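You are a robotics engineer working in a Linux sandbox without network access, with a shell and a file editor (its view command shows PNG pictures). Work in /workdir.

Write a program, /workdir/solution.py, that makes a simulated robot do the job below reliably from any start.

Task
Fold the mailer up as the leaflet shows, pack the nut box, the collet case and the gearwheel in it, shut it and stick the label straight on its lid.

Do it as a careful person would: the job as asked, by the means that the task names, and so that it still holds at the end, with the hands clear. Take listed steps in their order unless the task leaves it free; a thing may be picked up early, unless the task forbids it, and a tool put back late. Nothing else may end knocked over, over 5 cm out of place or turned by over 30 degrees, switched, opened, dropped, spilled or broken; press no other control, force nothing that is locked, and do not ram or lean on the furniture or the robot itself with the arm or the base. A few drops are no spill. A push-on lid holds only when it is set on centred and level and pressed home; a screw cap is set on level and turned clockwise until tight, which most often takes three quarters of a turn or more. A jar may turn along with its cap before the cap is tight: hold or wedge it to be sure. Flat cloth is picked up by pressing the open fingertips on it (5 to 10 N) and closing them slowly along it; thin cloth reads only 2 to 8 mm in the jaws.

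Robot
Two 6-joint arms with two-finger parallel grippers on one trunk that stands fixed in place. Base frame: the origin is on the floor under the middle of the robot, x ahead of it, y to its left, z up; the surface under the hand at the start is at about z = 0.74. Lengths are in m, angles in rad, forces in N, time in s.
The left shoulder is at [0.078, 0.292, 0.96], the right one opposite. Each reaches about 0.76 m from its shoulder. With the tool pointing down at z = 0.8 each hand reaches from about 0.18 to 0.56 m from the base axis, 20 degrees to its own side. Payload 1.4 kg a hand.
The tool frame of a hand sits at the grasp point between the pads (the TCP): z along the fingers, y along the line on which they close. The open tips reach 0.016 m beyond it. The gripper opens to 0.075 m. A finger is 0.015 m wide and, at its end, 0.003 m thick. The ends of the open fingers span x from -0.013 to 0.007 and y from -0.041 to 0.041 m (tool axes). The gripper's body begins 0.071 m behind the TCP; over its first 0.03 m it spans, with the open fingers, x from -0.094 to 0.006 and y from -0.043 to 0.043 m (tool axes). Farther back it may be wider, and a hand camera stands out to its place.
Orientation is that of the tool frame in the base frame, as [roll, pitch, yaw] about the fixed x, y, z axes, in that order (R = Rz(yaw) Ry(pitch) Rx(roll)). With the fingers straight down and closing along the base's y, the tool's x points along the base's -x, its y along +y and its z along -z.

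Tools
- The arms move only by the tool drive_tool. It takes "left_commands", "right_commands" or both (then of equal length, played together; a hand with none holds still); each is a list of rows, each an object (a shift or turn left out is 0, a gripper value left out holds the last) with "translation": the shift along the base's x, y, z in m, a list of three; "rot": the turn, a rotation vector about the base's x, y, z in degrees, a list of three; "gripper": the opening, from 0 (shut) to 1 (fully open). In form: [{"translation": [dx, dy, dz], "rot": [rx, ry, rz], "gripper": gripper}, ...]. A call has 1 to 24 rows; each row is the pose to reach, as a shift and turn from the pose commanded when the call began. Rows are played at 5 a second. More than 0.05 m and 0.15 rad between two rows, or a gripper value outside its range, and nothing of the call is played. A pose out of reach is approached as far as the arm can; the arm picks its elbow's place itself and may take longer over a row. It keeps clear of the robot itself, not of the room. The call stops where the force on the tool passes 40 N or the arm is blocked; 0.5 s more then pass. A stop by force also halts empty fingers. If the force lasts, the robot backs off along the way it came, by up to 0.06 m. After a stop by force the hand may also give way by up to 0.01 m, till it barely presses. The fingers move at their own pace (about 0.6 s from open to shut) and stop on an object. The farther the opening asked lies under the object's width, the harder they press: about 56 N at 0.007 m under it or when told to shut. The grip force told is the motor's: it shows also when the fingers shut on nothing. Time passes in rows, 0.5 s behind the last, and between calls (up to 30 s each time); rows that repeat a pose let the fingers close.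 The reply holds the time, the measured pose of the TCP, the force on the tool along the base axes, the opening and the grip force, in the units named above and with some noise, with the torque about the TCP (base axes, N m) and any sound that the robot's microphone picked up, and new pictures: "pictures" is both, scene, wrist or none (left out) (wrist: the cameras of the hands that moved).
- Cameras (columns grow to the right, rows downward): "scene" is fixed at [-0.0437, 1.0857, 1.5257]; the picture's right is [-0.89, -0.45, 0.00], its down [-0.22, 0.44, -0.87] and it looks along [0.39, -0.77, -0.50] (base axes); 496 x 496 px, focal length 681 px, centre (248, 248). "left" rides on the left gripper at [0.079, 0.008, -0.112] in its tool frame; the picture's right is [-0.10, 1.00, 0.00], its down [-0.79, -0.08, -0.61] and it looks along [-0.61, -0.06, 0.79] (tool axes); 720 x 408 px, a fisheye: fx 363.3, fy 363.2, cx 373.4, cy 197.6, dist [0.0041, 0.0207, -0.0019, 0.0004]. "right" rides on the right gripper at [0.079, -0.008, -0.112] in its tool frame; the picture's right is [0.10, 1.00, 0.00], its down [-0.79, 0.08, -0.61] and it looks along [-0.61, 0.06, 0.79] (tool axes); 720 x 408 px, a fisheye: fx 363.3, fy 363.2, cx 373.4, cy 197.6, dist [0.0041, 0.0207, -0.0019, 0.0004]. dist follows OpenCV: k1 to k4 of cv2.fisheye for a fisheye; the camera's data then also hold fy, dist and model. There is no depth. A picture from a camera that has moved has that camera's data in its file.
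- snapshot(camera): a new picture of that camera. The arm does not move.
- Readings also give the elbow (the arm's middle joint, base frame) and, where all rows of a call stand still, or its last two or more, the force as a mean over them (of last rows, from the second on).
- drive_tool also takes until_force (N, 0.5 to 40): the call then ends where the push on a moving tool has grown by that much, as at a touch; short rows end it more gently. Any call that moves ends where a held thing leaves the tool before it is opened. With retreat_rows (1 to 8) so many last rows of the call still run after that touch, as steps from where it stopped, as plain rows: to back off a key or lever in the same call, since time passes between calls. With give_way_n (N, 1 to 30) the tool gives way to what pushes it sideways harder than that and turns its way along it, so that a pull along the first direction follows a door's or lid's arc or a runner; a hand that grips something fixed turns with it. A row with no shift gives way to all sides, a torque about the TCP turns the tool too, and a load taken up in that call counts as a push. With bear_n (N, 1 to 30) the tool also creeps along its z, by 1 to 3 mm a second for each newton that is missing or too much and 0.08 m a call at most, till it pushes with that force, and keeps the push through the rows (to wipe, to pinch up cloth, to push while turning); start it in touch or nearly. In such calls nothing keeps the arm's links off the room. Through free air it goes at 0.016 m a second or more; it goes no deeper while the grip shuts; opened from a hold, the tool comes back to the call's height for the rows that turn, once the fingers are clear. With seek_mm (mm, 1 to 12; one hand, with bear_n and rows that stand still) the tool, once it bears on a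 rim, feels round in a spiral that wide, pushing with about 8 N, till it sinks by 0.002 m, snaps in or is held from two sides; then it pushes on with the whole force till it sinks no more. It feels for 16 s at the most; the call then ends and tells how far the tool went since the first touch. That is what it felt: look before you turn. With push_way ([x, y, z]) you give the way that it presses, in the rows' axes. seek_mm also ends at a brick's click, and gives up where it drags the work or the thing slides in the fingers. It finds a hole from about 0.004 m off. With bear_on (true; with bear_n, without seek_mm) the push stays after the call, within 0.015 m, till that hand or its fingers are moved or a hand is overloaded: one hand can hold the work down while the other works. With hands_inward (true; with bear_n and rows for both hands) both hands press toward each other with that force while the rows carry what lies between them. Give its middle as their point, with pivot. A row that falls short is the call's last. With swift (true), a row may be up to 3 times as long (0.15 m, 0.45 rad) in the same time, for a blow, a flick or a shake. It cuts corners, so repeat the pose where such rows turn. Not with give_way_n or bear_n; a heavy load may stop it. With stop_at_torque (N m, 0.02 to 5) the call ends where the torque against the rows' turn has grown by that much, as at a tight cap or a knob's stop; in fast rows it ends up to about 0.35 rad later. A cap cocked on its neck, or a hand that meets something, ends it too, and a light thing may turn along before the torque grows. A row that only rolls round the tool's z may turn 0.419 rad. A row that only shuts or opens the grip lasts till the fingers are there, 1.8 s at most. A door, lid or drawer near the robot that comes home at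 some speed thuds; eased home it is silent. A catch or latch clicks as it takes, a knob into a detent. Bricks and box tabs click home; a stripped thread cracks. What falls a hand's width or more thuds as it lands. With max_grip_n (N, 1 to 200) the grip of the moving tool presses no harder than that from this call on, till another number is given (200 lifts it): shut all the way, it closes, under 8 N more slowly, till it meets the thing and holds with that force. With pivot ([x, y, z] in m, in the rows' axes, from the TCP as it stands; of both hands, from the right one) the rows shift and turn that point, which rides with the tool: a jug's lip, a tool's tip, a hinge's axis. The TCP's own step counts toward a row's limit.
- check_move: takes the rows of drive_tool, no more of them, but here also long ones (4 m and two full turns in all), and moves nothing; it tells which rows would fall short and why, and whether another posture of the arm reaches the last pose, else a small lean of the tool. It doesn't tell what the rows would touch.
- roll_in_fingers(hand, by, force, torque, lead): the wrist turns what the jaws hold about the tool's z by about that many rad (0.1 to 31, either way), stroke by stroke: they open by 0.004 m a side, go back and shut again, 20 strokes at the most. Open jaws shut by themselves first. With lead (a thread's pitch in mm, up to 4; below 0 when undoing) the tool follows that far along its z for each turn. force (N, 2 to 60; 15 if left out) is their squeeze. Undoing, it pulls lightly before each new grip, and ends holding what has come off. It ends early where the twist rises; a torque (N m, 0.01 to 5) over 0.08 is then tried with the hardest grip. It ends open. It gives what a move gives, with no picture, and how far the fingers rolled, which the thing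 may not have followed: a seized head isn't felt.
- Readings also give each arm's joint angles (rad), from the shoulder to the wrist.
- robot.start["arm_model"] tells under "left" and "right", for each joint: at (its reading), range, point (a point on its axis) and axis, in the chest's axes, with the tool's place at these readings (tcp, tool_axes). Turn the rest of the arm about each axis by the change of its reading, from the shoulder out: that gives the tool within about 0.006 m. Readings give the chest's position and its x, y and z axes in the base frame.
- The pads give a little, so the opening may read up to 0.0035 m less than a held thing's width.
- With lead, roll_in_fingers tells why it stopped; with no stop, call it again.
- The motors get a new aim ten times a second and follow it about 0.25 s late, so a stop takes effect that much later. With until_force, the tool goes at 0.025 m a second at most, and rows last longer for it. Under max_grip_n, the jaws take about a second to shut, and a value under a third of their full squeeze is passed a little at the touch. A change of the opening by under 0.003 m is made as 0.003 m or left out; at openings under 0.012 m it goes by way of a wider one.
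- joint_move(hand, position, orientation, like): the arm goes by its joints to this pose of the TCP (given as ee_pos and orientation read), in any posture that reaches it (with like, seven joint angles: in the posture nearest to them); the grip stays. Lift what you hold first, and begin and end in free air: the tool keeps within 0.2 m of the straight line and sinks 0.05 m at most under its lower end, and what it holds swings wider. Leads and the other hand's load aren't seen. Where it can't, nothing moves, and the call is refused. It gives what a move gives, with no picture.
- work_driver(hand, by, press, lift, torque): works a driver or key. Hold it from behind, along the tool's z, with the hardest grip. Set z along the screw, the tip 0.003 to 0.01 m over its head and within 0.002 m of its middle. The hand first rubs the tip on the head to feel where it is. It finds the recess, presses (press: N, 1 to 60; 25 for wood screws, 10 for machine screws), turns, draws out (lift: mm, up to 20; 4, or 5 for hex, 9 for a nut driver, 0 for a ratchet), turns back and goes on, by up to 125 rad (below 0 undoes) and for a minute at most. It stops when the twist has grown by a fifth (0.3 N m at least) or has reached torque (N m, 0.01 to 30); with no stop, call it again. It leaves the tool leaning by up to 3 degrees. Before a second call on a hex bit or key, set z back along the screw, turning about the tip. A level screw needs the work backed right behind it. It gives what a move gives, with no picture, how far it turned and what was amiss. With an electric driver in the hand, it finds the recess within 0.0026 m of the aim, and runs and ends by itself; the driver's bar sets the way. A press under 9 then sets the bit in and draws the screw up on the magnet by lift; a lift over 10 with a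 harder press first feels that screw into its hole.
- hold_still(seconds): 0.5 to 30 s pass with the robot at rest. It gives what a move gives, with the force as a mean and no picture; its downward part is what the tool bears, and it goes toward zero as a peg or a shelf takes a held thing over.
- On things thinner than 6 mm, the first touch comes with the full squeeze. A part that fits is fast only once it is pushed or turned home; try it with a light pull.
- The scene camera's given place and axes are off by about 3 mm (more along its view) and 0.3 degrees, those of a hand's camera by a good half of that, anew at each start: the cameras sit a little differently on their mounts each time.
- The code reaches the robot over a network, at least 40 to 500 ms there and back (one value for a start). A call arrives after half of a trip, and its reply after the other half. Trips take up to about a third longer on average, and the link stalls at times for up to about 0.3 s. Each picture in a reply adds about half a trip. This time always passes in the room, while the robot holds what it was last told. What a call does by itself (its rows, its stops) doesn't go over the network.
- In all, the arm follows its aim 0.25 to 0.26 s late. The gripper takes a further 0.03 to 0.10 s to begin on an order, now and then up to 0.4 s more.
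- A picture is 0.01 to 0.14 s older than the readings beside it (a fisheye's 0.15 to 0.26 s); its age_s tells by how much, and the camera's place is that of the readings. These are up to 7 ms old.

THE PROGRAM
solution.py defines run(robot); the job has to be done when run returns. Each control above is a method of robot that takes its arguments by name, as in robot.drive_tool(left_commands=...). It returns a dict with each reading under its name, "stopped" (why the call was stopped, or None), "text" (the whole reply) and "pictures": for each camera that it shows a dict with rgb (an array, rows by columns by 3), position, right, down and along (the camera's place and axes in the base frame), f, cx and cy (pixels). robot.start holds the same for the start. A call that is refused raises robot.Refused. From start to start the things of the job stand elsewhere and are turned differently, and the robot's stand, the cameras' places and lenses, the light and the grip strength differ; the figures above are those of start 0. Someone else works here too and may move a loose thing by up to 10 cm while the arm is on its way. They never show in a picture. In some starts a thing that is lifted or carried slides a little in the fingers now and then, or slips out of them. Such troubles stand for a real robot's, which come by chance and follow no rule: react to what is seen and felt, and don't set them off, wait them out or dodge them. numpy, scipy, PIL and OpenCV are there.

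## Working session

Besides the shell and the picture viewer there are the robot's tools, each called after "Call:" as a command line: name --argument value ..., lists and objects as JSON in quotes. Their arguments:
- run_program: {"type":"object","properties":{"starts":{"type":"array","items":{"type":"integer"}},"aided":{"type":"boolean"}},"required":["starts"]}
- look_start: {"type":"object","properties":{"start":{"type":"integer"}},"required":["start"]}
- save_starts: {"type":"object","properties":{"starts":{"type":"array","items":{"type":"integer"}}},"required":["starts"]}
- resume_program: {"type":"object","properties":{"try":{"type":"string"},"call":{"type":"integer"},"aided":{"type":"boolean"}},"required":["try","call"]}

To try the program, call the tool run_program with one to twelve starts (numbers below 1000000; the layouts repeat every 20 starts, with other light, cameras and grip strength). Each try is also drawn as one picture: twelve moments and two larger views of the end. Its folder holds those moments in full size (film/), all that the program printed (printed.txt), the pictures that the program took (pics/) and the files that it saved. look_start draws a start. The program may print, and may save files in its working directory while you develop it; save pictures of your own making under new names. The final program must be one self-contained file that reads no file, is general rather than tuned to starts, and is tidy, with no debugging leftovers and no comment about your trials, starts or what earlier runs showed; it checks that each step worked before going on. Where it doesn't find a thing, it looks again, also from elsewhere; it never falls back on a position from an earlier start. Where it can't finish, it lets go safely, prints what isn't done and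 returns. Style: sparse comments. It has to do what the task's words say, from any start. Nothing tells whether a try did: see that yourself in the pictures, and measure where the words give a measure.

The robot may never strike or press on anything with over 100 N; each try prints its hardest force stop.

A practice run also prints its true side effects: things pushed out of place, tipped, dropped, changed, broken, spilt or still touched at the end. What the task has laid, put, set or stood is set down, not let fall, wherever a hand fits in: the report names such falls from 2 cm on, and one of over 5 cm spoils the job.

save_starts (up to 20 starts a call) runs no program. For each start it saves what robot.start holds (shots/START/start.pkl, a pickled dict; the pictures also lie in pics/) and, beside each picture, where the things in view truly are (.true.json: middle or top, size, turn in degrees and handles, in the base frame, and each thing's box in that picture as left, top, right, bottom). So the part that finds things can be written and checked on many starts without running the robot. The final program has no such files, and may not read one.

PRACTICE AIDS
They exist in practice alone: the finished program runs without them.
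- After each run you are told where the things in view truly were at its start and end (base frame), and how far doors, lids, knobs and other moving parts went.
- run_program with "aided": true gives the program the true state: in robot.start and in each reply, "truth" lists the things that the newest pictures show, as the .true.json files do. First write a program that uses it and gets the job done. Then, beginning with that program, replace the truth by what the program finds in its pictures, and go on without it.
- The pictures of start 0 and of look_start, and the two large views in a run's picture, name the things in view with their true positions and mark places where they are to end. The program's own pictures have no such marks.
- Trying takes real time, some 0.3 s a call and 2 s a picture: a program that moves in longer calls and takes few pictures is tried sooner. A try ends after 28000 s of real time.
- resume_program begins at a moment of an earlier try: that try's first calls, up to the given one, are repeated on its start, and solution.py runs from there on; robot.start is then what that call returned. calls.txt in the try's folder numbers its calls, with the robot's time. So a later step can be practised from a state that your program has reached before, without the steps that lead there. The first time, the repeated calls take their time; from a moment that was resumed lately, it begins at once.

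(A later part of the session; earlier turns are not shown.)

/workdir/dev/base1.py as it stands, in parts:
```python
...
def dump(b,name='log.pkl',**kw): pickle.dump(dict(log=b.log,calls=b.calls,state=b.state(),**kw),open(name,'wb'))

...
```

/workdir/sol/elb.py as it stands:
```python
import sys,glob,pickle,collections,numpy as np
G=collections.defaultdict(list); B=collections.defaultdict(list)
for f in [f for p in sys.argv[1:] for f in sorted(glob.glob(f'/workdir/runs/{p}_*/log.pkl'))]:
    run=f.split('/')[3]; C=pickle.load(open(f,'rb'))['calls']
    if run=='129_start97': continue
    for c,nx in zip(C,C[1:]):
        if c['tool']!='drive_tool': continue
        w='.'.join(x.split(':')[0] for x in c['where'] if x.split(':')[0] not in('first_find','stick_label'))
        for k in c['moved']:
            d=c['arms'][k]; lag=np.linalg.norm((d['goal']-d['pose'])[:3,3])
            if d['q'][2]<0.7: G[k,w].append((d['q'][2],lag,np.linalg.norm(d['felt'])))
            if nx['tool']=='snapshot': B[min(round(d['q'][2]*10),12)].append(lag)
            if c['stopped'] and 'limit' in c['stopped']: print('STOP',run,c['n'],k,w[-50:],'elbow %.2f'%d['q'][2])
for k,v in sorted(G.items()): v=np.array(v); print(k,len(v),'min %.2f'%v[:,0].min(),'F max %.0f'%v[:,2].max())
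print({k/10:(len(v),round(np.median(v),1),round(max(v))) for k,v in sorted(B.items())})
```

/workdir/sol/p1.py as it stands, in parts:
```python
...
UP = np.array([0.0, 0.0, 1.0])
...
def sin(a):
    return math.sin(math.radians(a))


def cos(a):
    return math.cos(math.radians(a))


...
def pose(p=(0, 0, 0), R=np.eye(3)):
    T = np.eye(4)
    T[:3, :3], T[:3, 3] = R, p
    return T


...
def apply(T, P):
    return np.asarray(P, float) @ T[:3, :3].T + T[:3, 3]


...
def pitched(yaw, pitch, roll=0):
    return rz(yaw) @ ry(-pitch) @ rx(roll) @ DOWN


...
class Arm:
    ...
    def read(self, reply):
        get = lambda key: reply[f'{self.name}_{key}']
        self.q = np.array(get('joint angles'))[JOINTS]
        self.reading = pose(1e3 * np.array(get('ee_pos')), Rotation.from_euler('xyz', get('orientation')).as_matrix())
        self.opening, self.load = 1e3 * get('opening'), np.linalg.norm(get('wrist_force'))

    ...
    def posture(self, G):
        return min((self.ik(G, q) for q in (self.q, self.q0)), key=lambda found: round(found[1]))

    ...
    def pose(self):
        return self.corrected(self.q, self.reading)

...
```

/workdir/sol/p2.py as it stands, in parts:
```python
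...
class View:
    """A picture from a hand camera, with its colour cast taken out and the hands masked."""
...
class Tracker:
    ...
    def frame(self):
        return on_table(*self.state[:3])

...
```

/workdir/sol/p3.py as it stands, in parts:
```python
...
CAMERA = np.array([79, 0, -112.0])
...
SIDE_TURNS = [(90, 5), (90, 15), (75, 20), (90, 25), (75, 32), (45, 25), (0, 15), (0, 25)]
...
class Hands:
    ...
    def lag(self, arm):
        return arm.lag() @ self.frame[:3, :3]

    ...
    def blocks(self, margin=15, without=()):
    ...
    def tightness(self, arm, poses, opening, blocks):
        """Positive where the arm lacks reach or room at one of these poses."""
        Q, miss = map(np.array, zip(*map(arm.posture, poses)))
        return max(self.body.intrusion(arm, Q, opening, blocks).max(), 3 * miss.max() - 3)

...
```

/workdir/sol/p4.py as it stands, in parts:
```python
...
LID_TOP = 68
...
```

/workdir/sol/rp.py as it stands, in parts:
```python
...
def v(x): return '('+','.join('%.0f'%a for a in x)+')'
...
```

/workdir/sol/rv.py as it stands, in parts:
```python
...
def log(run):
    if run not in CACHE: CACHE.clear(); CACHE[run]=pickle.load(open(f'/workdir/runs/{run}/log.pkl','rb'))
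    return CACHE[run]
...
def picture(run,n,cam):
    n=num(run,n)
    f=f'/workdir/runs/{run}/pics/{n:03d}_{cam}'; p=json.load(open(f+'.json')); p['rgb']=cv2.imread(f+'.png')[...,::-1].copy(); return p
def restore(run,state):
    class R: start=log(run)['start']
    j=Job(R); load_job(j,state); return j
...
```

```bash
cd /workdir/sol; ls /workdir/runs | grep -E '^(12[0-9]|13[0-9]|14[0-9])_' | tr '\n' ' '; echo; ls /workdir/runs/*/log.pkl | grep -E '/(12[0-9]|13[0-9]|14[0-9])_' | sed 's/.*runs.//; s/.log.pkl//' | tr '\n' ' '; echo; cat wrap.py; cat rp.py | head -40
```

```text
120_start8 121_start22 121_start23 121_start24 121_start25 121_start26 121_start29 121_start31 121_start32 121_start35 121_start37 121_start38 121_start8 122_start40 122_start41 122_start42 122_start45 122_start47 122_start48 122_start50 122_start53 122_start54 122_start56 122_start57 122_start59 123_start48 124_start48 125_start61 125_start62 125_start63 125_start66 125_start68 125_start69 125_start70 125_start72 125_start75 125_start76 125_start77 125_start78 126_start62 127_start62 128_start70 129_start80 129_start82 129_start84 129_start85 129_start86 129_start87 129_start90 129_start91 129_start93 129_start94 129_start97 129_start99 130_start90 131_start97 132_start200 132_start201 132_start202 132_start203 132_start204 132_start205 132_start206 132_start207 132_start208 132_start209 132_start210 132_start211 133_start203 134_start203 135_start100 135_start101 135_start102 135_start103 135_start104 135_start105 135_start106 135_start107 135_start108 135_start109 135_start110 135_start111 136_start112 136_start113 136_start114 136_start115 136_start116 136_start117 136_start118 136_start119 136_start122 136_start130 136_start133 136_start137 137_start112 137_start118 138_start112 139_start212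 139_start213 139_start214 140_start140 140_start141 140_start142 140_start143 140_start144 140_start145 140_start146 140_start147 140_start148 140_start149 140_start150 140_start151 141_start152 141_start153 141_start154 141_start155 141_start156 141_start157 141_start158 141_start159 141_start162 141_start177 142_start155 143_start155 
120_start8 121_start22 121_start23 121_start24 121_start25 121_start26 121_start29 121_start31 121_start32 121_start35 121_start37 121_start38 121_start8 122_start40 122_start41 122_start42 122_start45 122_start47 122_start48 122_start50 122_start53 122_start54 122_start56 122_start57 122_start59 123_start48 124_start48 125_start61 125_start62 125_start63 125_start66 125_start68 125_start69 125_start70 125_start72 125_start75 125_start76 125_start77 125_start78 126_start62 127_start62 128_start70 129_start80 129_start82 129_start84 129_start85 129_start86 129_start87 129_start90 129_start91 129_start93 129_start94 129_start97 129_start99 130_start90 131_start97 132_start200 132_start201 132_start202 132_start203 132_start204 132_start205 132_start206 132_start207 132_start208 132_start209 132_start210 132_start211 133_start203 134_start203 137_start112 137_start118 139_start212 139_start213 139_start214 142_start155 


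# ================================================================ dev wrapper
import pickle, sys, traceback, time
NAMES={'front wall':'front','back wall':'back','lid':'lid','tuck flap':'flap'}
for _w in('left','right'): NAMES.update({f'{_w} {a}':f'{_w} {b}' for a,b in(('front ear',)*2,('back ear',)*2,('outer wall','outer'),('wall top','top'),('inner wall','inner'),('lid wing','wing'))})
class Done(BaseException): pass
LOG=dict(calls=[],sees=[],acts=[],finds=[]); D=dict(n=0,t=0,truth=None,job=None,folds={})
ARMKEYS='q reading opening load command goal force torque contact cast in_step'.split()
def dump_job(job):
    import copy
    d={k:v for k,v in vars(job).items() if k not in('body','left','right','arms','eye','holder','start')}
    return copy.deepcopy(dict(job=d,holder=job.holder and job.holder.name,state=job.eye.state,doubt=job.eye.doubt,clicks=job.body.clicks,arms=[{k:getattr(a,k) for k in ARMKEYS} for a in job.arms]))
def load_job(job,s):
    import copy; s=copy.deepcopy(s)
    vars(job).update(s['job']); job.holder=s['holder'] and getattr(job,s['holder']); job.eye.state[:]=s['state']; job.eye.doubt=s['doubt']; job.body.clicks=s['clicks']
    for a,d in zip(job.arms,s['arms']): vars(a).update(d)
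def stack():
    names=[]; f=sys._getframe(2)
    while f and f.f_code.co_name not in('achieve','run'):
        if f.f_code.co_name not in('go','move','play','<lambda>','both','_call','_see','act','_find','<genexpr>'): names.append(f'{f.f_code.co_name}:{f.f_lineno}')
        f=f.f_back
    return names[::-1]
def tfolds(truth): return {NAMES[t['name'][7:]]:t['now'] for t in truth or [] if t['name'][7:] in NAMES and 'now' in t}
def tframe(truth,name='mailer'):
    m=[t for t in truth or [] if t['name']==name]
    return on_table(1e3*m[0]['centre'][0],1e3*m[0]['centre'][1],m[0]['yaw']+90*(name=='mailer')) if m else None
_real_call,_real_see,_real_find=Body.call,Hands.see,find_thing
def _call(body,tool,**k):
    if tool=='hold_still' and SCENE and k['seconds']>=2 and 'latch' not in ''.join(stack()): _call(body,'snapshot',camera='scene')
    if tool=='drive_tool' and any(w in ''.join(stack()[-2:]) for w in FILM): k['pictures']='scene'
    r=_real_call(body,tool,**k); D['n']+=1; D['t']=r.get('clock',D['t']); D['truth']=r.get('truth') if r.get('pictures') else None; job=D['job']
    LOG['calls'].append(dict(n=D['n'],t=D['t'],tool=tool,where=stack(),stopped=r.get('stopped'),heard=re.findall('heard.*',r['text']),truth=D['truth'],pic=bool(r.get('pictures')),frame=job.frame,moved=[h[0] for h in('left','right') if h+'_commands' in k],
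        arms={a.name[0]:dict(goal=a.goal,pose=a.pose(),contact=a.contact,force=a.force,felt=r.get(a.name+'_wrist_force'),opening=a.opening,grip=r.get(a.name+'_gripper_force'),q=a.q) for a in body.arms}))
    if D['t']>TMAX: raise Done
    return r
def _see(job,view,flat=False,moved=()):
    before=dump_job(job); t=time.process_time(); ok=_real_see(job,view,flat,moved); tf=tfolds(D['truth']); fixed=[]; folds=dict(job.folds)
    for h,v in tf.items():
        if FIX and abs(job.folds[h]-v)>FIX: job.eye.expect(h,v,2); fixed.append(h)
    job.folds=job.eye.folds
    LOG['sees'].append(dict(n=D['n'],t=D['t'],arm=view.arm.name,flat=flat,moved=moved,before=before,ok=ok,fit=getattr(job.eye,'fit',0),frame=job.frame,folds=folds,doubt=np.sqrt(np.diag(job.eye.doubt)),truth=D['truth'],tf=tf,TF=tframe(D['truth']),fixed=fixed,where=stack(),cpu=time.process_time()-t,state=job.eye.state.copy()))
    return ok
def _find(view,name,h,where,**k):
    T=_real_find(view,name,h,where,**k); LOG['finds'].append(dict(n=D['n'],arm=view.arm.name,name=name,h=h,T=T,true=tframe(D['truth'],name.split('drooping ')[-1]),where=stack(),job=dump_job(D['job']) if T is None or 'label' in name or 'inside' in ''.join(stack()) else None)); return T
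Body.call,Hands.see,find_thing=_call,_see,_find
def save(): pickle.dump(LOG,open('log.pkl','wb'))
def begin(robot):
    global CP
    if CP: CP=min(CP,key=lambda c:abs(c['t']-robot.start['clock'])); print('from',CP['run'],CP['n'])
    start=CP['start'] if CP else {k:v for k,v in robot.start.items() if k not in('pictures','truth')}
    class R:
        def __getattr__(s,k): return start if k=='start' else getattr(robot,k)
    LOG['start']=start; job=D['job']=Job(R())
    if CP: load_job(job,CP['cp']); D['n']=CP['n']; D['t']=CP['t']
    return job
EXP={}
def run(robot):
    job=begin(robot); end='finished'
    if CP and CP['run'] in EXP:
        try: EXP[CP['run']](job)
        except Exception: print(traceback.format_exc()[-400:])
        LOG['end']='exp'; return save()
    try:
        for i,(what,done,action,most) in enumerate(job.steps()):
            if CP and i<CP['step']: continue
            if i>LAST: end='last'; break
            def act():
                e=dict(step=i,what=what,n=D['n'],t=D['t'],cp=dump_job(job),trouble=None); LOG['acts'].append(e); save()
                try: action()
                except (Trouble,robot.Refused) as x:
                    e['trouble']=str(x)[:150]+' @'+'.'.join(f'{f.name}:{f.lineno}' for f in traceback.extract_tb(x.__traceback__)[1:] if f.name not in('go','move','play'))+f' n{D["n"]}'
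                    if SCENE: job.body.call('snapshot',camera='scene')
                    raise
            if not job.achieve(done,act,most): end='NOT DONE '+what; break
        else: job.finish()
    except Done: end='time at '+what
    except Exception: end=traceback.format_exc()[-500:]
    LOG['end']=end; LOG['last']=dump_job(job); save()
    print(f'{end} t{D["t"]:.0f} troubles {sum(bool(a["trouble"]) for a in LOG["acts"])}')
# rp.py RUNGLOB [a|s|c N0 N1|f]: actions / sees / calls / finds
import sys,pickle,glob,os
exec(open('/workdir/sol/p1.py').read()); np.set_printoptions(suppress=True,precision=1,linewidth=200)
def sh(h): return h.replace('left ','L').replace('right ','R').replace('front ear','fe').replace('back ear','be').replace('outer','o').replace('inner','i').replace('wing','w').replace('top','t')
def logs(pat):
    for f in sorted(glob.glob(f'/workdir/runs/{pat.replace("_","_start") if "start" not in pat else pat}{"" if "_" in pat else "_*"}/log.pkl'),key=lambda f:(f.split('/')[-2].split('_')[0],int(f.split('start')[-1].split('/')[0].split('_')[0])%20)): yield f.split('/')[-2],pickle.load(open(f,'rb'))
def short(t):
    a,b=t.rsplit(' @',1); b=b.split(' '); return a[:24]+('..'+a[-34:] if len(a)>60 else a[24:])+' @'+'.'.join(b[0].split('.')[-2:])+' '+b[-1]
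def v(x): return '('+','.join('%.0f'%a for a in x)+')'
def seeline(e):
    d='' if e['TF'] is None else v([*(e['frame']-e['TF'])[:2,3],heading(e['frame'])-heading(e['TF'])])
    return f"n{e['n']}{e['arm'][0]}{'' if e['ok'] else ' FAIL'} {e['fit']:.2f} {d} "+' '.join(f"{sh(h)} {e['folds'][h]:.0f}/{t:.0f}" for h,t in e['tf'].items() if abs(e['folds'][h]-t)>5)
def changes(L):
    cur={}; out=[]
    for i,a in enumerate(L['acts']):
        n1=L['acts'][i+1]['n'] if i+1<len(L['acts']) else 1e9; old=dict(cur); peak={}
        for c in L['calls']:
            if a['n']<c['n']<=n1 and c['truth']:
                for t in c['truth']:
                    k=NAMES.get(t['name'][7:])
                    if k and 'now' in t: cur[k]=t['now']; peak[k]=max(peak.get(k,-9),t['now'])
        out.append((a,n1,' '.join(f"{sh(k)}{x:.0f}"+(f"^{peak[k]:.0f}" if peak.get(k,-99)>x+8 else '') for k,x in cur.items() if abs(x-old.get(k,0))>4 or peak.get(k,-99)>max(x,old.get(k,0))+8)))
    return out
NAMES={'front wall':'front','back wall':'back','lid':'lid','tuck flap':'flap'}
for _w in('left','right'): NAMES.update({f'{_w} {a}':f'{_w} {b}' for a,b in(('front ear',)*2,('back ear',)*2,('outer wall','outer'),('wall top','top'),('inner wall','inner'),('lid wing','wing'))})
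if __name__=='__main__':
  mode=(sys.argv[2:] or ['a'])[0]; n0,n1=map(int,sys.argv[3:5]) if sys.argv[3:] else (0,99999)
  for name,L in logs(sys.argv[1]):
    print('==',name,L.get('end','')[-300:],'t%.0f'%L['calls'][-1]['t'])
    if mode=='a':
        print(' | '.join(f"{a['step']}@{a['n']} {ch}"+(" !!"+short(a["trouble"]) if a['trouble'] else '') for a,_,ch in changes(L) if n0<=a['step']<=n1))
    if mode in'sS':
        o=[seeline(e) for e in L['sees'] if n0<=e['n']<=n1 and (mode=='S' or not e['ok'] or any(abs(e['folds'][h]-t)>7 for h,t in e['tf'].items()))]; print(len(L['sees']),'; '.join(o))
    if mode=='f':
        print('; '.join(f"n{e['n']} {e['name'][:3]} "+('none' if e['T'] is None else 'untrue'+v(e['T'][:2,3]) if e['true'] is None else v([*(e['T']-e['true'])[:2,3],(heading(e['T'])-heading(e['true'])+90)%180-90][:2 if e['name'][0]=='g' else 3])) for e in L['finds'] if n0<=e['n']<=n1 and (e['T'] is not None or e['true'] is not None)))
    if mode=='c':
        for c in L['calls']:
            if n0<=c['n']<=n1:
                o=f"{c['n']} {c['t']:.0f} {'.'.join(c['where'][-2:])} {c['tool'][:4] if c['tool']!='drive_tool' else ''}"; R=c['frame'][:3,:3]
                for h in c['moved']:
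```

```bash
cd /workdir/sol; export OMP_NUM_THREADS=1 OPENBLAS_NUM_THREADS=1; python3 elb.py 121 122 125 129 132 139 142 2>&1 | cut -c1-220
cat > u1.py <<'E'
import sys; A=sys.argv[1:]; sys.argv=sys.argv[:1]; __name__='x'; exec(open('rv.py').read())
runs=[f.split('/')[3] for p in A for f in sorted(glob.glob(f'/workdir/runs/{p}_*/log.pkl'))]
runs.sort(key=lambda r:int(r.split('start')[1])%20); done=set()
for run in runs:
    lay=int(run.split('start')[1])%20
    if lay in done: continue
    L=log(run); F=[e for e in L['finds'] if e['name']=='drooping label' and e['job']]
    if not F: continue
    done.add(lay); j=restore(run,F[0]['job']); arm=j.left; out=[]
    point=apply(j.frame,(LID_TOP+41)*UP)
    for yaw,pitch in SIDE_TURNS:
        R=pitched(-yaw,pitch); G=pose(point-R@(CAMERA+230*np.array([-sin(19),0,cos(19)])),R)
        q,m=arm.posture(G); out.append('%.2f%s'%(q[2],'' if j.tightness(arm,[G],0,j.blocks())<=0 else 'x'))
    print(lay,run,j.frame[:2,3].round(),' '.join(out))
E
python3 u1.py 121 122 125 129 132 142
```

```text
STOP 121_start25 454 l fold_side.roll_over elbow 2.00
STOP 125_start70 448 l fold_side.swing elbow 2.51
STOP 132_start202 105 r raise_front.push_front._inject elbow 2.82
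STOP 132_start210 395 r fold_side.latch._inject elbow 2.04
STOP 139_start213 328 r fold_side.latch elbow 2.56
STOP 142_start155 732 l lay_label.find_label.views_of.travel elbow 0.46
STOP 142_start155 750 l lay_label.travel elbow 0.46
('l', 'fold_ear.look.travel') 14 min 0.55 F max 6
('l', 'fold_ear.look.travel._inject') 3 min 0.54 F max 3
('l', 'fold_flap.travel') 3 min 0.55 F max 6
('l', 'fold_flap.travel._inject') 1 min 0.63 F max 5
('l', 'fold_side.look.travel') 21 min 0.52 F max 6
('l', 'fold_side.look.travel._inject') 5 min 0.54 F max 2
('l', 'fold_side.roll_over') 2 min 0.57 F max 8
('l', 'fold_wing.look.travel') 1 min 0.66 F max 1
('l', 'lay_label') 3 min 0.64 F max 6
('l', 'lay_label._inject') 1 min 0.63 F max 4
('l', 'lay_label.find_label.look_at.travel') 12 min 0.42 F max 5
('l', 'lay_label.find_label.views_of.travel') 17 min 0.30 F max 24
('l', 'lay_label.find_label.views_of.travel._inject') 3 min 0.56 F max 3
('l', 'lay_label.press_lid') 14 min 0.24 F max 9
('l', 'lay_label.press_lid._inject') 5 min 0.40 F max 8
('l', 'lay_label.travel') 6 min 0.35 F max 7
('l', 'lay_label.travel._inject') 1 min 0.33 F max 3
('l', 'pack') 18 min 0.29 F max 6
('l', 'pack.find_item.views_of.travel') 3 min 0.30 F max 2
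('l', 'pack.is_seen_inside.views_of.travel') 36 min 0.34 F max 6
('l', 'pack.is_seen_inside.views_of.travel._inject') 3 min 0.32 F max 2
('l', 'pack.look_at.travel') 3 min 0.43 F max 3
('l', 'pack.put_in') 64 min 0.27 F max 7
('l', 'pack.put_in._inject') 12 min 0.23 F max 5
('l', 'pack.put_in.look.travel') 6 min 0.62 F max 6
('l', 'pack.put_in.look.travel._inject') 4 min 0.63 F max 7
('l', 'shut_lid.press_lid') 36 min 0.31 F max 11
('l', 'shut_lid.press_lid._inject') 8 min 0.36 F max 11
('l', 'shut_lid.travel') 4 min 0.33 F max 3
('l', 'shut_lid.travel._inject') 1 min 0.30 F max 2
('l', 'shut_lid.tuck') 5 min 0.37 F max 6
('l', 'shut_lid.tuck._inject') 1 min 0.36 F max 3
('l', 'smooth_label.find_label.look_at.travel') 5 min 0.40 F max 6
('l', 'smooth_label.find_label.views_of.travel') 13 min 0.29 F max 7
('l', 'smooth_label.find_label.views_of.travel._inject') 6 min 0.34 F max 2
('l', 'smooth_label.press_lid') 54 min 0.26 F max 9
('l', 'smooth_label.press_lid._inject') 12 min 0.31 F max 9
('l', 'smooth_label.travel') 3 min 0.32 F max 4
('l', 'smooth_label.travel._inject') 1 min 0.39 F max 1
('l', 'start_afresh.look.travel') 2 min 0.56 F max 3
('r', 'fold_flap.fold_in.travel') 2 min 0.57 F max 5
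('r', 'peel_label') 4 min 0.45 F max 3
('r', 'peel_label.find_label.look_at.travel') 2 min 0.55 F max 3
('r', 'peel_label.find_label.views_of.travel') 2 min 0.55 F max 3
('r', 'peel_label.travel') 3 min 0.57 F max 5
('r', 'raise_back.pry') 69 min 0.32 F max 10
('r', 'raise_back.pry._inject') 7 min 0.31 F max 9
('r', 'raise_back.pry.travel') 10 min 0.35 F max 7
('r', 'raise_back.pry.travel._inject') 1 min 0.35 F max 3
('r', 'raise_back.push_back') 26 min 0.26 F max 6
('r', 'raise_back.push_back._inject') 4 min 0.40 F max 4
('r', 'raise_back.push_back.travel') 30 min 0.35 F max 7
('r', 'raise_back.push_back.travel._inject') 4 min 0.42 F max 6
{0.3: (11, np.float64(2.3), 5), 0.4: (32, np.float64(2.9), 41), 0.5: (33, np.float64(2.3), 68), 0.6: (59, np.float64(2.5), 58), 0.7: (55, np.float64(2.5), 6), 0.8: (49, np.float64(2.3), 6), 0.9: (89, np.float64(2.0), 4),
0 122_start40 [387. -41.] 0.67x 0.95 1.24 1.30 1.65 1.51 0.94 1.28
1 122_start41 [ 380. -133.] 0.40x 0.40x 0.63 0.84 1.33 1.06 0.40x 0.40x
2 122_start42 [ 379. -220.] 0.40x 0.40x 0.40x 0.40x 0.74 0.40x 0.40x 0.40x
3 125_start63 [382. -59.] 0.61x 0.86 1.18 1.25 1.61 1.46 0.81 1.19
4 129_start84 [ 382. -129.] 0.40x 0.40x 0.64 0.85 1.34 1.08 0.40x 0.44
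5 122_start45 [379. -14.] 0.81 1.16 1.40 1.44 1.76 1.65 1.17 1.45
6 125_start66 [385. -51.] 0.64x 0.90 1.20 1.28 1.63 1.48 0.87 1.23
7 122_start47 [377. -68.] 0.59x 0.84 1.16 1.25 1.61 1.44 0.78 1.16
8 125_start68 [ 385. -102.] 0.40x 0.40x 0.90 1.02 1.45 1.24 0.40x 0.84
9 125_start69 [383. -69.] 0.56x 0.77 1.12 1.21 1.58 1.41 0.71 1.12
10 122_start50 [378. -69.] 0.58x 0.82 1.15 1.24 1.60 1.43 0.75 1.14
11 129_start91 [ 383. -108.] 0.40x 0.40x 0.86 1.00 1.43 1.21 0.40x 0.79
12 125_start72 [386.  32.] 1.03 1.31 1.52 1.54 1.83 1.76 1.35 1.63
13 122_start53 [ 381. -168.] 0.40x 0.40x 0.40x 0.40 1.15 0.76 0.40x 0.40x
14 122_start54 [385. -53.] 0.63x 0.88 1.19 1.26 1.62 1.47 0.85 1.21
15 125_start75 [ 380. -135.] 0.40x 0.40x 0.59 0.82 1.32 1.05 0.40x 0.40x
16 122_start56 [383. -40.] 0.69x 0.99 1.27 1.33 1.67 1.53 0.97 1.30
17 122_start57 [ 378. -165.] 0.40x 0.40x 0.40x 0.47 1.18 0.81 0.40x 0.40x
18 125_start78 [ 380. -119.] 0.40x 0.40x 0.78 0.95 1.40 1.16 0.40x 0.67
19 122_start59 [ 385. -117.] 0.40x 0.40x 0.77 0.93 1.39 1.15 0.42x 0.66
```

```bash
cd /workdir/sol; export OMP_NUM_THREADS=1 OPENBLAS_NUM_THREADS=1; cat > u2.py <<'E'
import sys; A=sys.argv[1:]; sys.argv=sys.argv[:1]; __name__='x'; exec(open('rv.py').read())
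np.set_printoptions(precision=2)
rows=[]
for run in [f.split('/')[3] for p in A for f in sorted(glob.glob(f'/workdir/runs/{p}_*/log.pkl'))]:
    L=log(run); C=L['calls']
    if not rows: print(np.array(L['start']['arm_model']['left']['range']))
    for a,b in zip(C,C[1:]):
        if b['tool']=='snapshot' and a['tool']=='drive_tool' and a['where'][-1].startswith('travel'):
            k=a['moved'][0]; d=b['arms'][k]; lag=(d['goal']-d['pose'])[:3,3]
            if d['q'][2]<0.62 or np.linalg.norm(lag)>7: rows.append((np.linalg.norm(lag),run,a['n'],a['where'][-3].split(':')[0],k,lag.round(),np.round(d['felt']),d['q'],d['pose'][:3,3].round()))
rows.sort(key=lambda r:-r[0])
for r in rows[:12]+rows[12::4]: print('%.0f'%r[0],*r[1:])
E
python3 u2.py 121 122 125 129 132 142
```

```text
[[-2.58  3.02]
 [-1.54  2.06]
 [ 0.    0.  ]
 [ 0.03  3.05]
 [-1.54  1.54]
 [ 0.03  3.11]
 [-2.06  2.06]]AttributeError: 'NoneType' object has no attribute 'rint'

The above exception was the direct cause of the following exception:

Traceback (most recent call last):
  File "/workdir/sol/u2.py", line 10, in <module>
    if d['q'][2]<0.62 or np.linalg.norm(lag)>7: rows.append((np.linalg.norm(lag),run,a['n'],a['where'][-3].split(':')[0],k,lag.round(),np.round(d['felt']),d['q'],d['pose'][:3,3].round()))
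                                                                                                                                       ~~~~~~~~^^^^^^^^^^^
TypeError: loop of ufunc does not support argument 0 of type NoneType which has no callable rint method
```

```bash
cd /workdir/sol; export OMP_NUM_THREADS=1 OPENBLAS_NUM_THREADS=1; sed -i "s/np.round(d\['felt'\])/np.round(a['arms'][k]['felt'] or 0)/" u2.py; python3 u2.py 121 122 125 129 132 142 | tail -n +8
```

```text
51 129_start97 322 start_afresh r [51.  9.  2.] [-6. -0.  3.] [ 0.33 -0.    2.03  1.04  1.33 -0.68] [ 284. -213.  925.]
41 142_start155 730 first_find l [-0. -3. 40.] [-14.  17. -10.] [ 0.88  1.07  0.45  1.28  1.39 -0.39] [ 381. -104.  909.]
34 129_start97 311 fold_ear r [32.  8. -6.] [ 2. -1.  9.] [ 0.3  -0.01  2.01  0.99  1.34 -0.58] [ 303. -212.  933.]
30 142_start155 747 first_find l [-2. -1. 30.] [-8.  9. -7.] [ 0.87  1.04  0.46  1.26  1.39 -0.39] [ 384. -105.  920.]
18 129_start97 283 start_afresh r [ 3. 18.  2.] [ 1. -2.  1.] [ 0.56 -0.13  2.31  0.74  1.65 -0.06] [ 259. -198.  885.]
15 121_start35 745 find_label l [ 1. -3. 14.] [ 2. -5.  0.] [1.02 1.03 0.45 1.34 1.89 0.99] [ 348. -133.  928.]
15 121_start35 747 find_label l [ 1. -3. 14.] [ 3. -4.  1.] [1.02 1.03 0.45 1.34 1.89 0.99] [ 348. -133.  928.]
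14 129_start97 328 start_afresh r [-5. 13. -1.] [ 2. -1.  0.] [ 0.55 -0.14  2.31  0.7   1.65 -0.07] [ 267. -194.  888.]
13 121_start35 743 find_label l [ 1. -2. 13.] [ 2. -5.  1.] [1.02 1.03 0.44 1.34 1.89 0.99] [ 348. -133.  929.]
13 129_start97 315 fold_ear r [-8. -6. -7.] [0. 1. 3.] [ 0.56 -0.15  2.29  0.68  1.57 -0.04] [ 271. -174.  894.]
12 129_start97 235 start_afresh r [ -4. -11.  -2.] [1. 2. 0.] [ 0.33 -0.03  2.04  0.92  1.61  0.24] [ 306. -215.  929.]
12 129_start97 313 fold_ear r [-8. -8. -2.] [ 1.  2. -0.] [ 0.32 -0.03  2.04  0.92  1.61  0.22] [ 311. -218.  929.]
12 129_start97 237 start_afresh r [-11.   2.  -4.] [ 1. -1.  1.] [ 0.56 -0.15  2.31  0.67  1.62 -0.09] [ 273. -182.  891.]
9 129_start97 401 fold_ear r [8. 2. 3.] [ 0.  1. -0.] [ 0.33  0.01  2.03  0.89  1.35 -0.82] [ 326. -206.  924.]
8 125_start68 687 first_find r [-8. -3.  0.] [3. 1. 0.] [-0.07  1.03  0.55  1.54  1.57 -0.06] [ 531. -313.  911.]
8 129_start97 233 start_afresh r [-6. -5. -2.] [ 0. -1. -0.] [0.54 0.07 1.93 0.94 1.67 0.47] [ 308. -152.  929.]
4 129_start82 656 first_find l [-1. -0. -4.] [-0.  1.  0.] [ 1.01  1.15  0.43  1.17  1.45 -0.27] [ 338. -171.  878.]
4 122_start53 527 first_find l [-1. -3.  2.] [-0. -0. -1.] [ 0.94  1.16  0.42  1.36  1.38 -0.59] [ 359. -132.  876.]
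3 122_start57 547 first_find l [-1. -1. -3.] [-1.  1.  0.] [ 0.97  1.13  0.46  1.36  1.46 -0.59] [ 354. -129.  881.]
3 125_start68 701 first_find l [-1. -1.  3.] [ 2. -2.  1.] [ 0.92  0.95  0.51  1.37  1.39 -0.65] [385. -78. 949.]
3 122_start42 627 first_find l [-1.  0. -3.] [-0.  1.  0.] [ 1.01  1.19  0.35  1.19  1.46 -0.27] [ 342. -176.  876.]
3 125_start62 656 first_find l [-2. -2.  1.] [-2.  2.  0.] [ 1.    1.2   0.36  1.18  1.45 -0.27] [ 346. -173.  872.]
3 129_start82 423 fold_ear l [-1. -1.  2.] [ 1. -0. -0.] [0.98 0.98 0.56 1.42 1.68 0.92] [ 313. -118.  924.]
2 122_start42 420 fold_ear l [-1. -1.  2.] [ 1. -2.  0.] [0.97 0.98 0.56 1.43 1.68 0.91] [ 316. -114.  925.]
2 129_start82 410 fold_ear l [-0. -1.  2.] [ 1. -1.  0.] [0.98 0.96 0.59 1.42 1.68 0.92] [ 312. -115.  925.]
2 121_start24 704 find_label l [-1. -1.  2.] [ 0. -1.  0.] [1.02 1.02 0.42 1.41 1.89 0.99] [ 345. -127.  941.]
2 125_start62 827 first_find l [-1. -1.  2.] [ 1. -1.  0.] [ 0.84  1.1   0.36  1.09  1.32 -0.38] [ 419. -157.  939.]
2 122_start53 506 first_find l [-1. -1.  1.] [ 1. -1. -0.] [ 0.94  1.17  0.41  1.37  1.39 -0.59] [ 359. -133.  877.]
2 125_start62 856 first_find l [-0. -1. -2.] [-1.  2. -0.] [0.87 0.98 0.49 1.18 1.58 0.08] [ 400. -121.  948.]
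2 125_start62 843 start_afresh l [ 0. -1.  1.] [ 1. -0. -0.] [0.84 0.98 0.56 1.42 1.67 0.9 ] [367. -81. 926.]
2 125_start62 466 fold_side l [-1. -1.  1.] [ 0. -0.  0.] [0.97 0.98 0.56 1.41 1.68 0.92] [ 318. -118.  926.]
2 129_start93 484 first_find l [-0. -1. -1.] [ 1. -0.  0.] [ 0.95  1.2   0.34  1.39  1.39 -0.58] [ 357. -141.  879.]
1 125_start61 722 first_find l [-1. -1.  1.] [ 0. -2.  0.] [ 0.87  0.96  0.51  1.33  1.4  -0.43] [ 377. -102.  949.]
1 122_start42 459 fold_side l [ 0. -1. -0.] [-1.  0.  0.] [0.98 0.96 0.58 1.42 1.68 0.92] [ 316. -116.  927.]
1 129_start82 479 fold_side l [-0. -1.  0.] [ 0.  1. -1.] [0.98 0.97 0.56 1.42 1.68 0.93] [ 313. -120.  926.]
1 121_start22 486 fold_side l [-1. -0. -0.] [ 2. -4.  1.] [0.98 1.   0.52 1.44 1.68 0.93] [ 315. -120.  927.]
```

```bash
cd /workdir/sol; sed -n '/^class View/,/^class Tracker/p' p2.py | head -120; sed -n '/^SHAPES/,/^def find_thing/p' p2.py | head -80; cat /workdir/runs/141_start177/printed.txt | tail -5; ls /workdir/runs/141_start177 | head
```

```text
class View:
    """A picture from a hand camera, with its colour cast taken out and the hands masked."""

    def __init__(self, arm, picture):
        self.arm, self.q, self.reading, self.opening = arm, arm.q, arm.reading, arm.opening
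        self.focal, self.centre = np.array([picture['f'], picture['fy']]), np.array([picture['cx'], picture['cy']])
        self.lens = np.r_[picture['dist'][::-1], 1]
        axes = from_axes([picture['right'], picture['down'], picture['along']])
        self.mount = inv(arm.reading) @ pose(1e3 * np.array(picture['position']), axes)
        self.slip = np.zeros(6)
        self.place()
        log = np.log(cv2.GaussianBlur(picture['rgb'].astype(np.float32), (0, 0), 0.8) + 4)
        tint = (log - log[..., 1:2])[::4, ::4]
        table = (np.abs(tint - TABLE_TINT).max(2) < 0.17) & (log[::4, ::4, 1] > 3.9)
        if table.sum() > 300:
            arm.cast = np.median(tint[table], 0) - TABLE_TINT + np.percentile(log[::4, ::4, 1][table], 70)
        log -= np.float32(arm.cast)
        self.light, self.red, self.blue = log.mean(2), log[..., 0] - log[..., 1], log[..., 2] - log[..., 1]
        self.card = np.clip(np.minimum((self.red - self.blue - 0.17) / 0.15, (self.red + 0.13) / 0.12), -1, 1)
        solid = lambda mask, size: cv2.morphologyEx(np.uint8(mask), cv2.MORPH_OPEN, np.ones((size, size))) > 0
        self.free = np.float32(~solid((self.light < -0.55) & (np.abs(self.red) < 0.16) & (np.abs(self.blue) < 0.2), 5))
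        for hand, margin in ((arm, 1.5), (arm.other, 6)):
            self.mask_hand(hand, margin)
        red, blue = cv2.blur(self.red, (5, 5)), cv2.blur(self.blue, (5, 5))
        brown = (self.card > -0.5) & ((red < np.interp(self.light, [-1, -0.5], [0, 0.04])) | (blue > -0.8 * red))
        self.clear = self.free * ~solid(brown, 7)
        card = self.card * self.clear - 0.5 * (self.free - self.clear)
        self.coarse = cv2.resize(card, None, fx=1 / 3, fy=1 / 3, interpolation=cv2.INTER_AREA)

    def place(self):
        self.camera = (self.arm.corrected(self.q, self.reading) @ self.mount
                       @ small_move(self.arm.errors[17:]) @ small_move(self.slip))

    def mask_hand(self, hand, margin):
        corners = np.vstack([np.eye(3), -np.eye(3)]) @ self.camera[:3, :3].T
        for part in hand_parts(hand.opening):
            part = part[:12] if hand is self.arm else part[:14]
            P = (apply(hand.pose(), part[:, :3])[:, None] + (part[:, 3, None, None] + margin) * corners).reshape(-1, 3)
            P = P[apply(inv(self.camera), P)[:, 2] > 10]
            if len(P) > 2:
                cv2.fillConvexPoly(self.free, cv2.convexHull(np.int32(self.project(P))), 0)

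    def project(self, P):
        Y = (P - self.camera[:3, 3]) @ self.camera[:3, :3]
        r = np.hypot(Y[..., 0], Y[..., 1]) + 1e-9
        t = np.minimum(np.arctan2(r, Y[..., 2]), 1.6)
        return self.centre + self.focal * Y[..., :2] * (t * np.polyval(self.lens, t * t) / r)[..., None]

    def rays(self, uv):
        xy = (uv - self.centre) / self.focal
        t = r = np.linalg.norm(xy, axis=-1, keepdims=True) + 1e-9
        for _ in range(5):
            t = r / np.polyval(self.lens, t * t)
        return np.concatenate([np.sin(t) * xy / r, np.cos(t)], -1) @ self.camera[:3, :3].T

    def at_height(self, uv, z):
        rays = self.rays(uv)
        return self.camera[:3, 3] + rays * (z - self.camera[2, 3]) / np.minimum(rays[..., 2:], -1e-3)

    def across(self, P, along, outward):
        """For points on edges: their pixels, the edges' normals there, and how twists shift the edges."""
        uv = self.project(P)
        J = np.stack([self.project(P + 0.01 * e) - uv for e in np.eye(3)], 2) / 0.01
        n = np.einsum('nij,nj->ni', J, along)[:, ::-1] * [1, -1]
        n /= np.linalg.norm(n, axis=1, keepdims=True) + 1e-9
        g = np.einsum('ni,nij->nj', n, J)
        sign = np.where((g * outward).sum(1, keepdims=True) < 0, -1, 1)
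        return uv, n * sign, np.c_[g, np.cross(P, g)] * sign

    def profiles(self, image, uv, normals, reach):
        return sample(image, uv[:, None] + np.arange(-reach - 3, reach + 3.1, 0.5)[:, None] * normals[:, None])


def strongest(steps, reach):
    """Where along each profile the step is largest, near ones preferred, and its size."""
    places = np.arange(-reach, reach + 0.1, 0.5)
    k = (steps * (1 - 0.4 * (places / reach) ** 2)).argmax(1)
    size = steps[np.arange(len(k)), k]
    weight = np.maximum(steps - 0.6 * size[:, None], 0) * (np.abs(places - places[k, None]) < 2.1) + 1e-9
    return (weight * places).sum(1) / weight.sum(1), size


def falls(profiles):
    return (profiles[:, 2:-10] + profiles[:, 4:-8] - profiles[:, 8:-4] - profiles[:, 10:-2]) / 2


# ---------------------------------------------------------------- following the mailer

def edge_samples():
    found = []
    for index, (*_, outline) in enumerate(PANELS.values()):
        turning = np.sign(cv2.contourArea(outline, True))
        for a, b in zip(outline, np.roll(outline, -1, 0)):
            length = np.linalg.norm(b - a)
            t = (b - a) / length
            for u in np.linspace(3, length - 3, int(length / 5.5)) if length > 11 else ():
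                found.append([index, *(a + u * t), CARD / 2, *t, 0, turning * t[1], -turning * t[0], 0])
    found = np.array(found)
    return found[:, 0].astype(int), found[:, 1:4], found[:, 4:7], found[:, 7:]


def panel_map():
    image = np.full((600, 600), -1, np.int16)
    for index, (*_, outline) in enumerate(PANELS.values()):
        cv2.fillPoly(image, [np.int32((outline[:, ::-1] + 300) * 8)], index, shift=3)
    return image


def carries(hinge, name):
    return name is not None and (name == hinge or carries(hinge, PANELS[name][0]))


EDGE_PANEL, EDGE_POINT, EDGE_ALONG, EDGE_OUT = edge_samples()
PANEL_MAP = panel_map()
CARRIED = np.array([[True] * 3 + [carries(hinge, name) for hinge in HINGES] for name in PANELS])
OUTLINES = [np.vstack([np.linspace([*a, CARD / 2], [*b, CARD / 2], 1 + int(np.linalg.norm(b - a) / 30), False)
                       for a, b in zip(outline, np.roll(outline, -1, 0))]) for *_, outline in PANELS.values()]
SLIP_DOUBT = np.r_[[0.7] * 3, [0.002] * 3]
# The outline of a finger's end as its camera sees it: point, direction and outward side.
FINGER_EDGES = np.array([(x, 0.2, 16, 1, 0, 0, 0, -1, 0) for x in (1, -1, -3, -5)]
SHAPES = {'nut box': prism(rectangle(56, 36), 0, 17), 'collet case': prism(rectangle(59, 37), 0, 10),
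          'gearwheel': prism([(19 * cos(a), 19 * sin(a)) for a in range(0, 360, 20)], 8, 12),
          'label': prism(rectangle(85, 60), 0), 'drooping label': prism(rectangle(85, 60), 0) @ ry(24).T}
ITEMS = list(SHAPES)[:3]


def colour_of(view, name, shade):
    """How much each pixel looks like this thing, from -1 to 1; print and small parts are closed over."""
    if name == 'nut box':
        like = (view.blue - view.red - 0.65) / 0.3
    elif name == 'collet case':
        like = np.minimum(view.red + 0.15, cv2.dilate(view.red + view.blue, np.ones((11, 11))) - 0.15) / 0.1
    elif name == 'gearwheel':
        bright = np.minimum(view.light + shade + 0.1, view.red + 0.2)
        like = np.minimum(bright / 0.1, (0.4 - view.red + view.blue) / 0.06)
    else:
        like = np.minimum((view.light - 0.15) / 0.15, (0.14 - np.maximum(np.abs(view.red), -view.blue)) / 0.05)
    size = int(np.clip(4800 / (view.camera[2, 3] - TABLE), 17, 45) / (3 if name == 'gearwheel' else 1)) | 1
    disc = cv2.getStructuringElement(cv2.MORPH_ELLIPSE, (size, size))
    return cv2.morphologyEx(np.clip(cv2.medianBlur(like, 3), -1, 1), cv2.MORPH_CLOSE, disc)


def fill(view, like, P):
    """The summed likeness within the outline of these points, and the outline's area."""
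    hull = cv2.convexHull(np.float32(view.project(P)))[:, 0]
    low, high = np.int32(hull.min(0)) - 1, np.int32(hull.max(0)) + 3
    low, high = np.maximum(low, 0), np.minimum(high, like.shape[::-1])
    if (high <= low).any():
        return 0, 1
    mask = np.zeros(4 * (high - low)[::-1], np.uint8)
    cv2.fillConvexPoly(mask, np.int32((hull - low + 0.375) * 64), 255, shift=4)
    mask = cv2.resize(mask, tuple(high - low), interpolation=cv2.INTER_AREA)
    return (mask * like[low[1]:high[1], low[0]:high[0]]).sum() / 255, cv2.contourArea(hull)


def find_thing(view, name, height, where, shade=0):
Not done: packing the collet case, and all that follows.
calls.txt
film
film.png
pics
printed.txt
solution.py
```

```bash
cd /workdir/sol; export OMP_NUM_THREADS=1 OPENBLAS_NUM_THREADS=1; cat > u3.py <<'E'
import sys; A=sys.argv[1:]; sys.argv=sys.argv[:1]; __name__='x'; exec(open('rv.py').read())
runs=[f.split('/')[3] for p in ('121','122','125','129') for f in sorted(glob.glob(f'/workdir/runs/{p}_*/log.pkl'))]
runs.sort(key=lambda r:int(r.split('start')[1])%20); done=set(); S={}
for run in runs:
    lay=int(run.split('start')[1])%20
    if lay in done: continue
    L=log(run); a=[e for e in L['acts'] if e['step']==10]
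    if not a: continue
    done.add(lay); j=restore(run,a[0]['cp']); S[lay]=(L['start'],a[0]['cp'])
    first=[e for e in L['acts'] if e['step']>0][0]['cp']['job']['loose']
    print(lay,'bench',j.bench[:2,3].round(),'start',[(T[:2,3]-j.bench[:2,3]).round() for T in first.values()],'now',[(T[:2,3]-j.bench[:2,3]).round() for T in j.loose.values()])
e=[e for e in L['sees'] if e['arm']=='left'][-1]; j=restore(run,e['before']); v=View(j.left,picture(run,e['n'],'left'))
pickle.dump(dict(S=S,mount=v.mount,focal=v.focal,centre=v.centre,lens=v.lens,free=v.free),open('u3.pkl','wb'))
E
python3 u3.py | sed 's/array//g; s/\.//g; s/  */ /g'
```

```text
0 bench [ 608 -275] start [([-232, 534]), ([-204, 654]), ([-132, 532])] now [([-232, 534]), ([-204, 654]), ([-132, 532])]
1 bench [ 500 -334] start [([-138, 533]), ([-226, 486]), ([-187, 689])] now [([-186, 690]), ([-102, 561]), ([-223, 541])]
2 bench [ 444 -385] start [([-166, 571]), ([-198, 484]), ([-161, 691])] now [([-166, 571]), ([-162, 694]), ([-96, 601])]
3 bench [ 516 -269] start [([-99, 501]), ([-189, 598]), ([-198, 677])] now [([-189, 598]), ([-198, 677]), ([-93, 542])]
4 bench [ 499 -327] start [([-106, 529]), ([-230, 379]), ([-154, 724])] now [([-157, 726]), ([-99, 561]), ([-248, 541])]
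5 bench [ 461 -180] start [([-245, 515]), ([-127, 649]), ([-88, 571])] now [([-245, 515]), ([-129, 649]), ([-183, 581])]
6 bench [ 600 -284] start [([-128, 618]), ([-223, 476]), ([-213, 561])] now [([-128, 618]), ([-213, 561]), ([-271, 620])]
7 bench [ 454 -232] start [([-134, 512]), ([-117, 696]), ([-218, 426])] now [([-116, 699]), ([-203, 584]), ([-125, 600])]
8 bench [ 527 -314] start [([-90, 497]), ([-202, 703]), ([-220, 521])] now [([-206, 709]), ([-226, 526]), ([-94, 542])]
9 bench [ 554 -289] start [([-103, 567]), ([-245, 503]), ([-182, 660])] now [([-104, 569]), ([-184, 663]), ([-244, 541])]
10 bench [ 443 -235] start [([-164, 512]), ([-68, 606]), ([-204, 718])] now [([-71, 608]), ([-207, 719]), ([-192, 580])]
11 bench [ 561 -328] start [([-238, 527]), ([-137, 687]), ([-236, 420])] now [([-136, 688]), ([-245, 561]), ([-169, 540])]
12 bench [ 506 -176] start [([-82, 657]), ([-209, 500]), ([-96, 563])] now [([-83, 654]), ([-98, 562]), ([-255, 541])]
13 bench [ 558 -386] start [([-171, 612]), ([-100, 525]), ([-123, 694])] now [([-171, 612]), ([-100, 525]), ([-123, 694])]
14 bench [ 596 -285] start [([-207, 486]), ([-162, 567]), ([-198, 685])] now [([-161, 569]), ([-197, 686]), ([-245, 540])]
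15 bench [ 491 -330] start [([-180, 464]), ([-249, 511]), ([-166, 658])] now [([-165, 663]), ([-212, 580]), ([-89, 556])]
16 bench [ 607 -276] start [([-210, 444]), ([-193, 670]), ([-152, 564])] now [([-192, 674]), ([-150, 566]), ([-246, 541])]
17 bench [ 451 -332] start [([-90, 646]), ([-136, 508]), ([-242, 478])] now [([-97, 647]), ([-179, 579]), ([-199, 661])]
18 bench [ 521 -331] start [([-142, 540]), ([-78, 612]), ([-219, 587])] now [([-79, 613]), ([-219, 587]), ([-144, 660])]
19 bench [ 553 -335] start [([-80, 559]), ([-184, 517]), ([-222, 658])] now [([-80, 560]), ([-222, 659]), ([-195, 560])]Traceback (most recent call last):
  File "/workdir/sol/u3.py", line 12, in <module>
    e=[e for e in L['sees'] if e['arm']=='left'][-1]; j=restore(run,e['before']); v=View(j.left,picture(run,e['n'],'left'))
                                                                                                ~~~~~~~^^^^^^^^^^^^^^^^^^^
  File "<string>", line 14, in picture
  File "<string>", line 12, in num
ValueError: 690 is not in list
```

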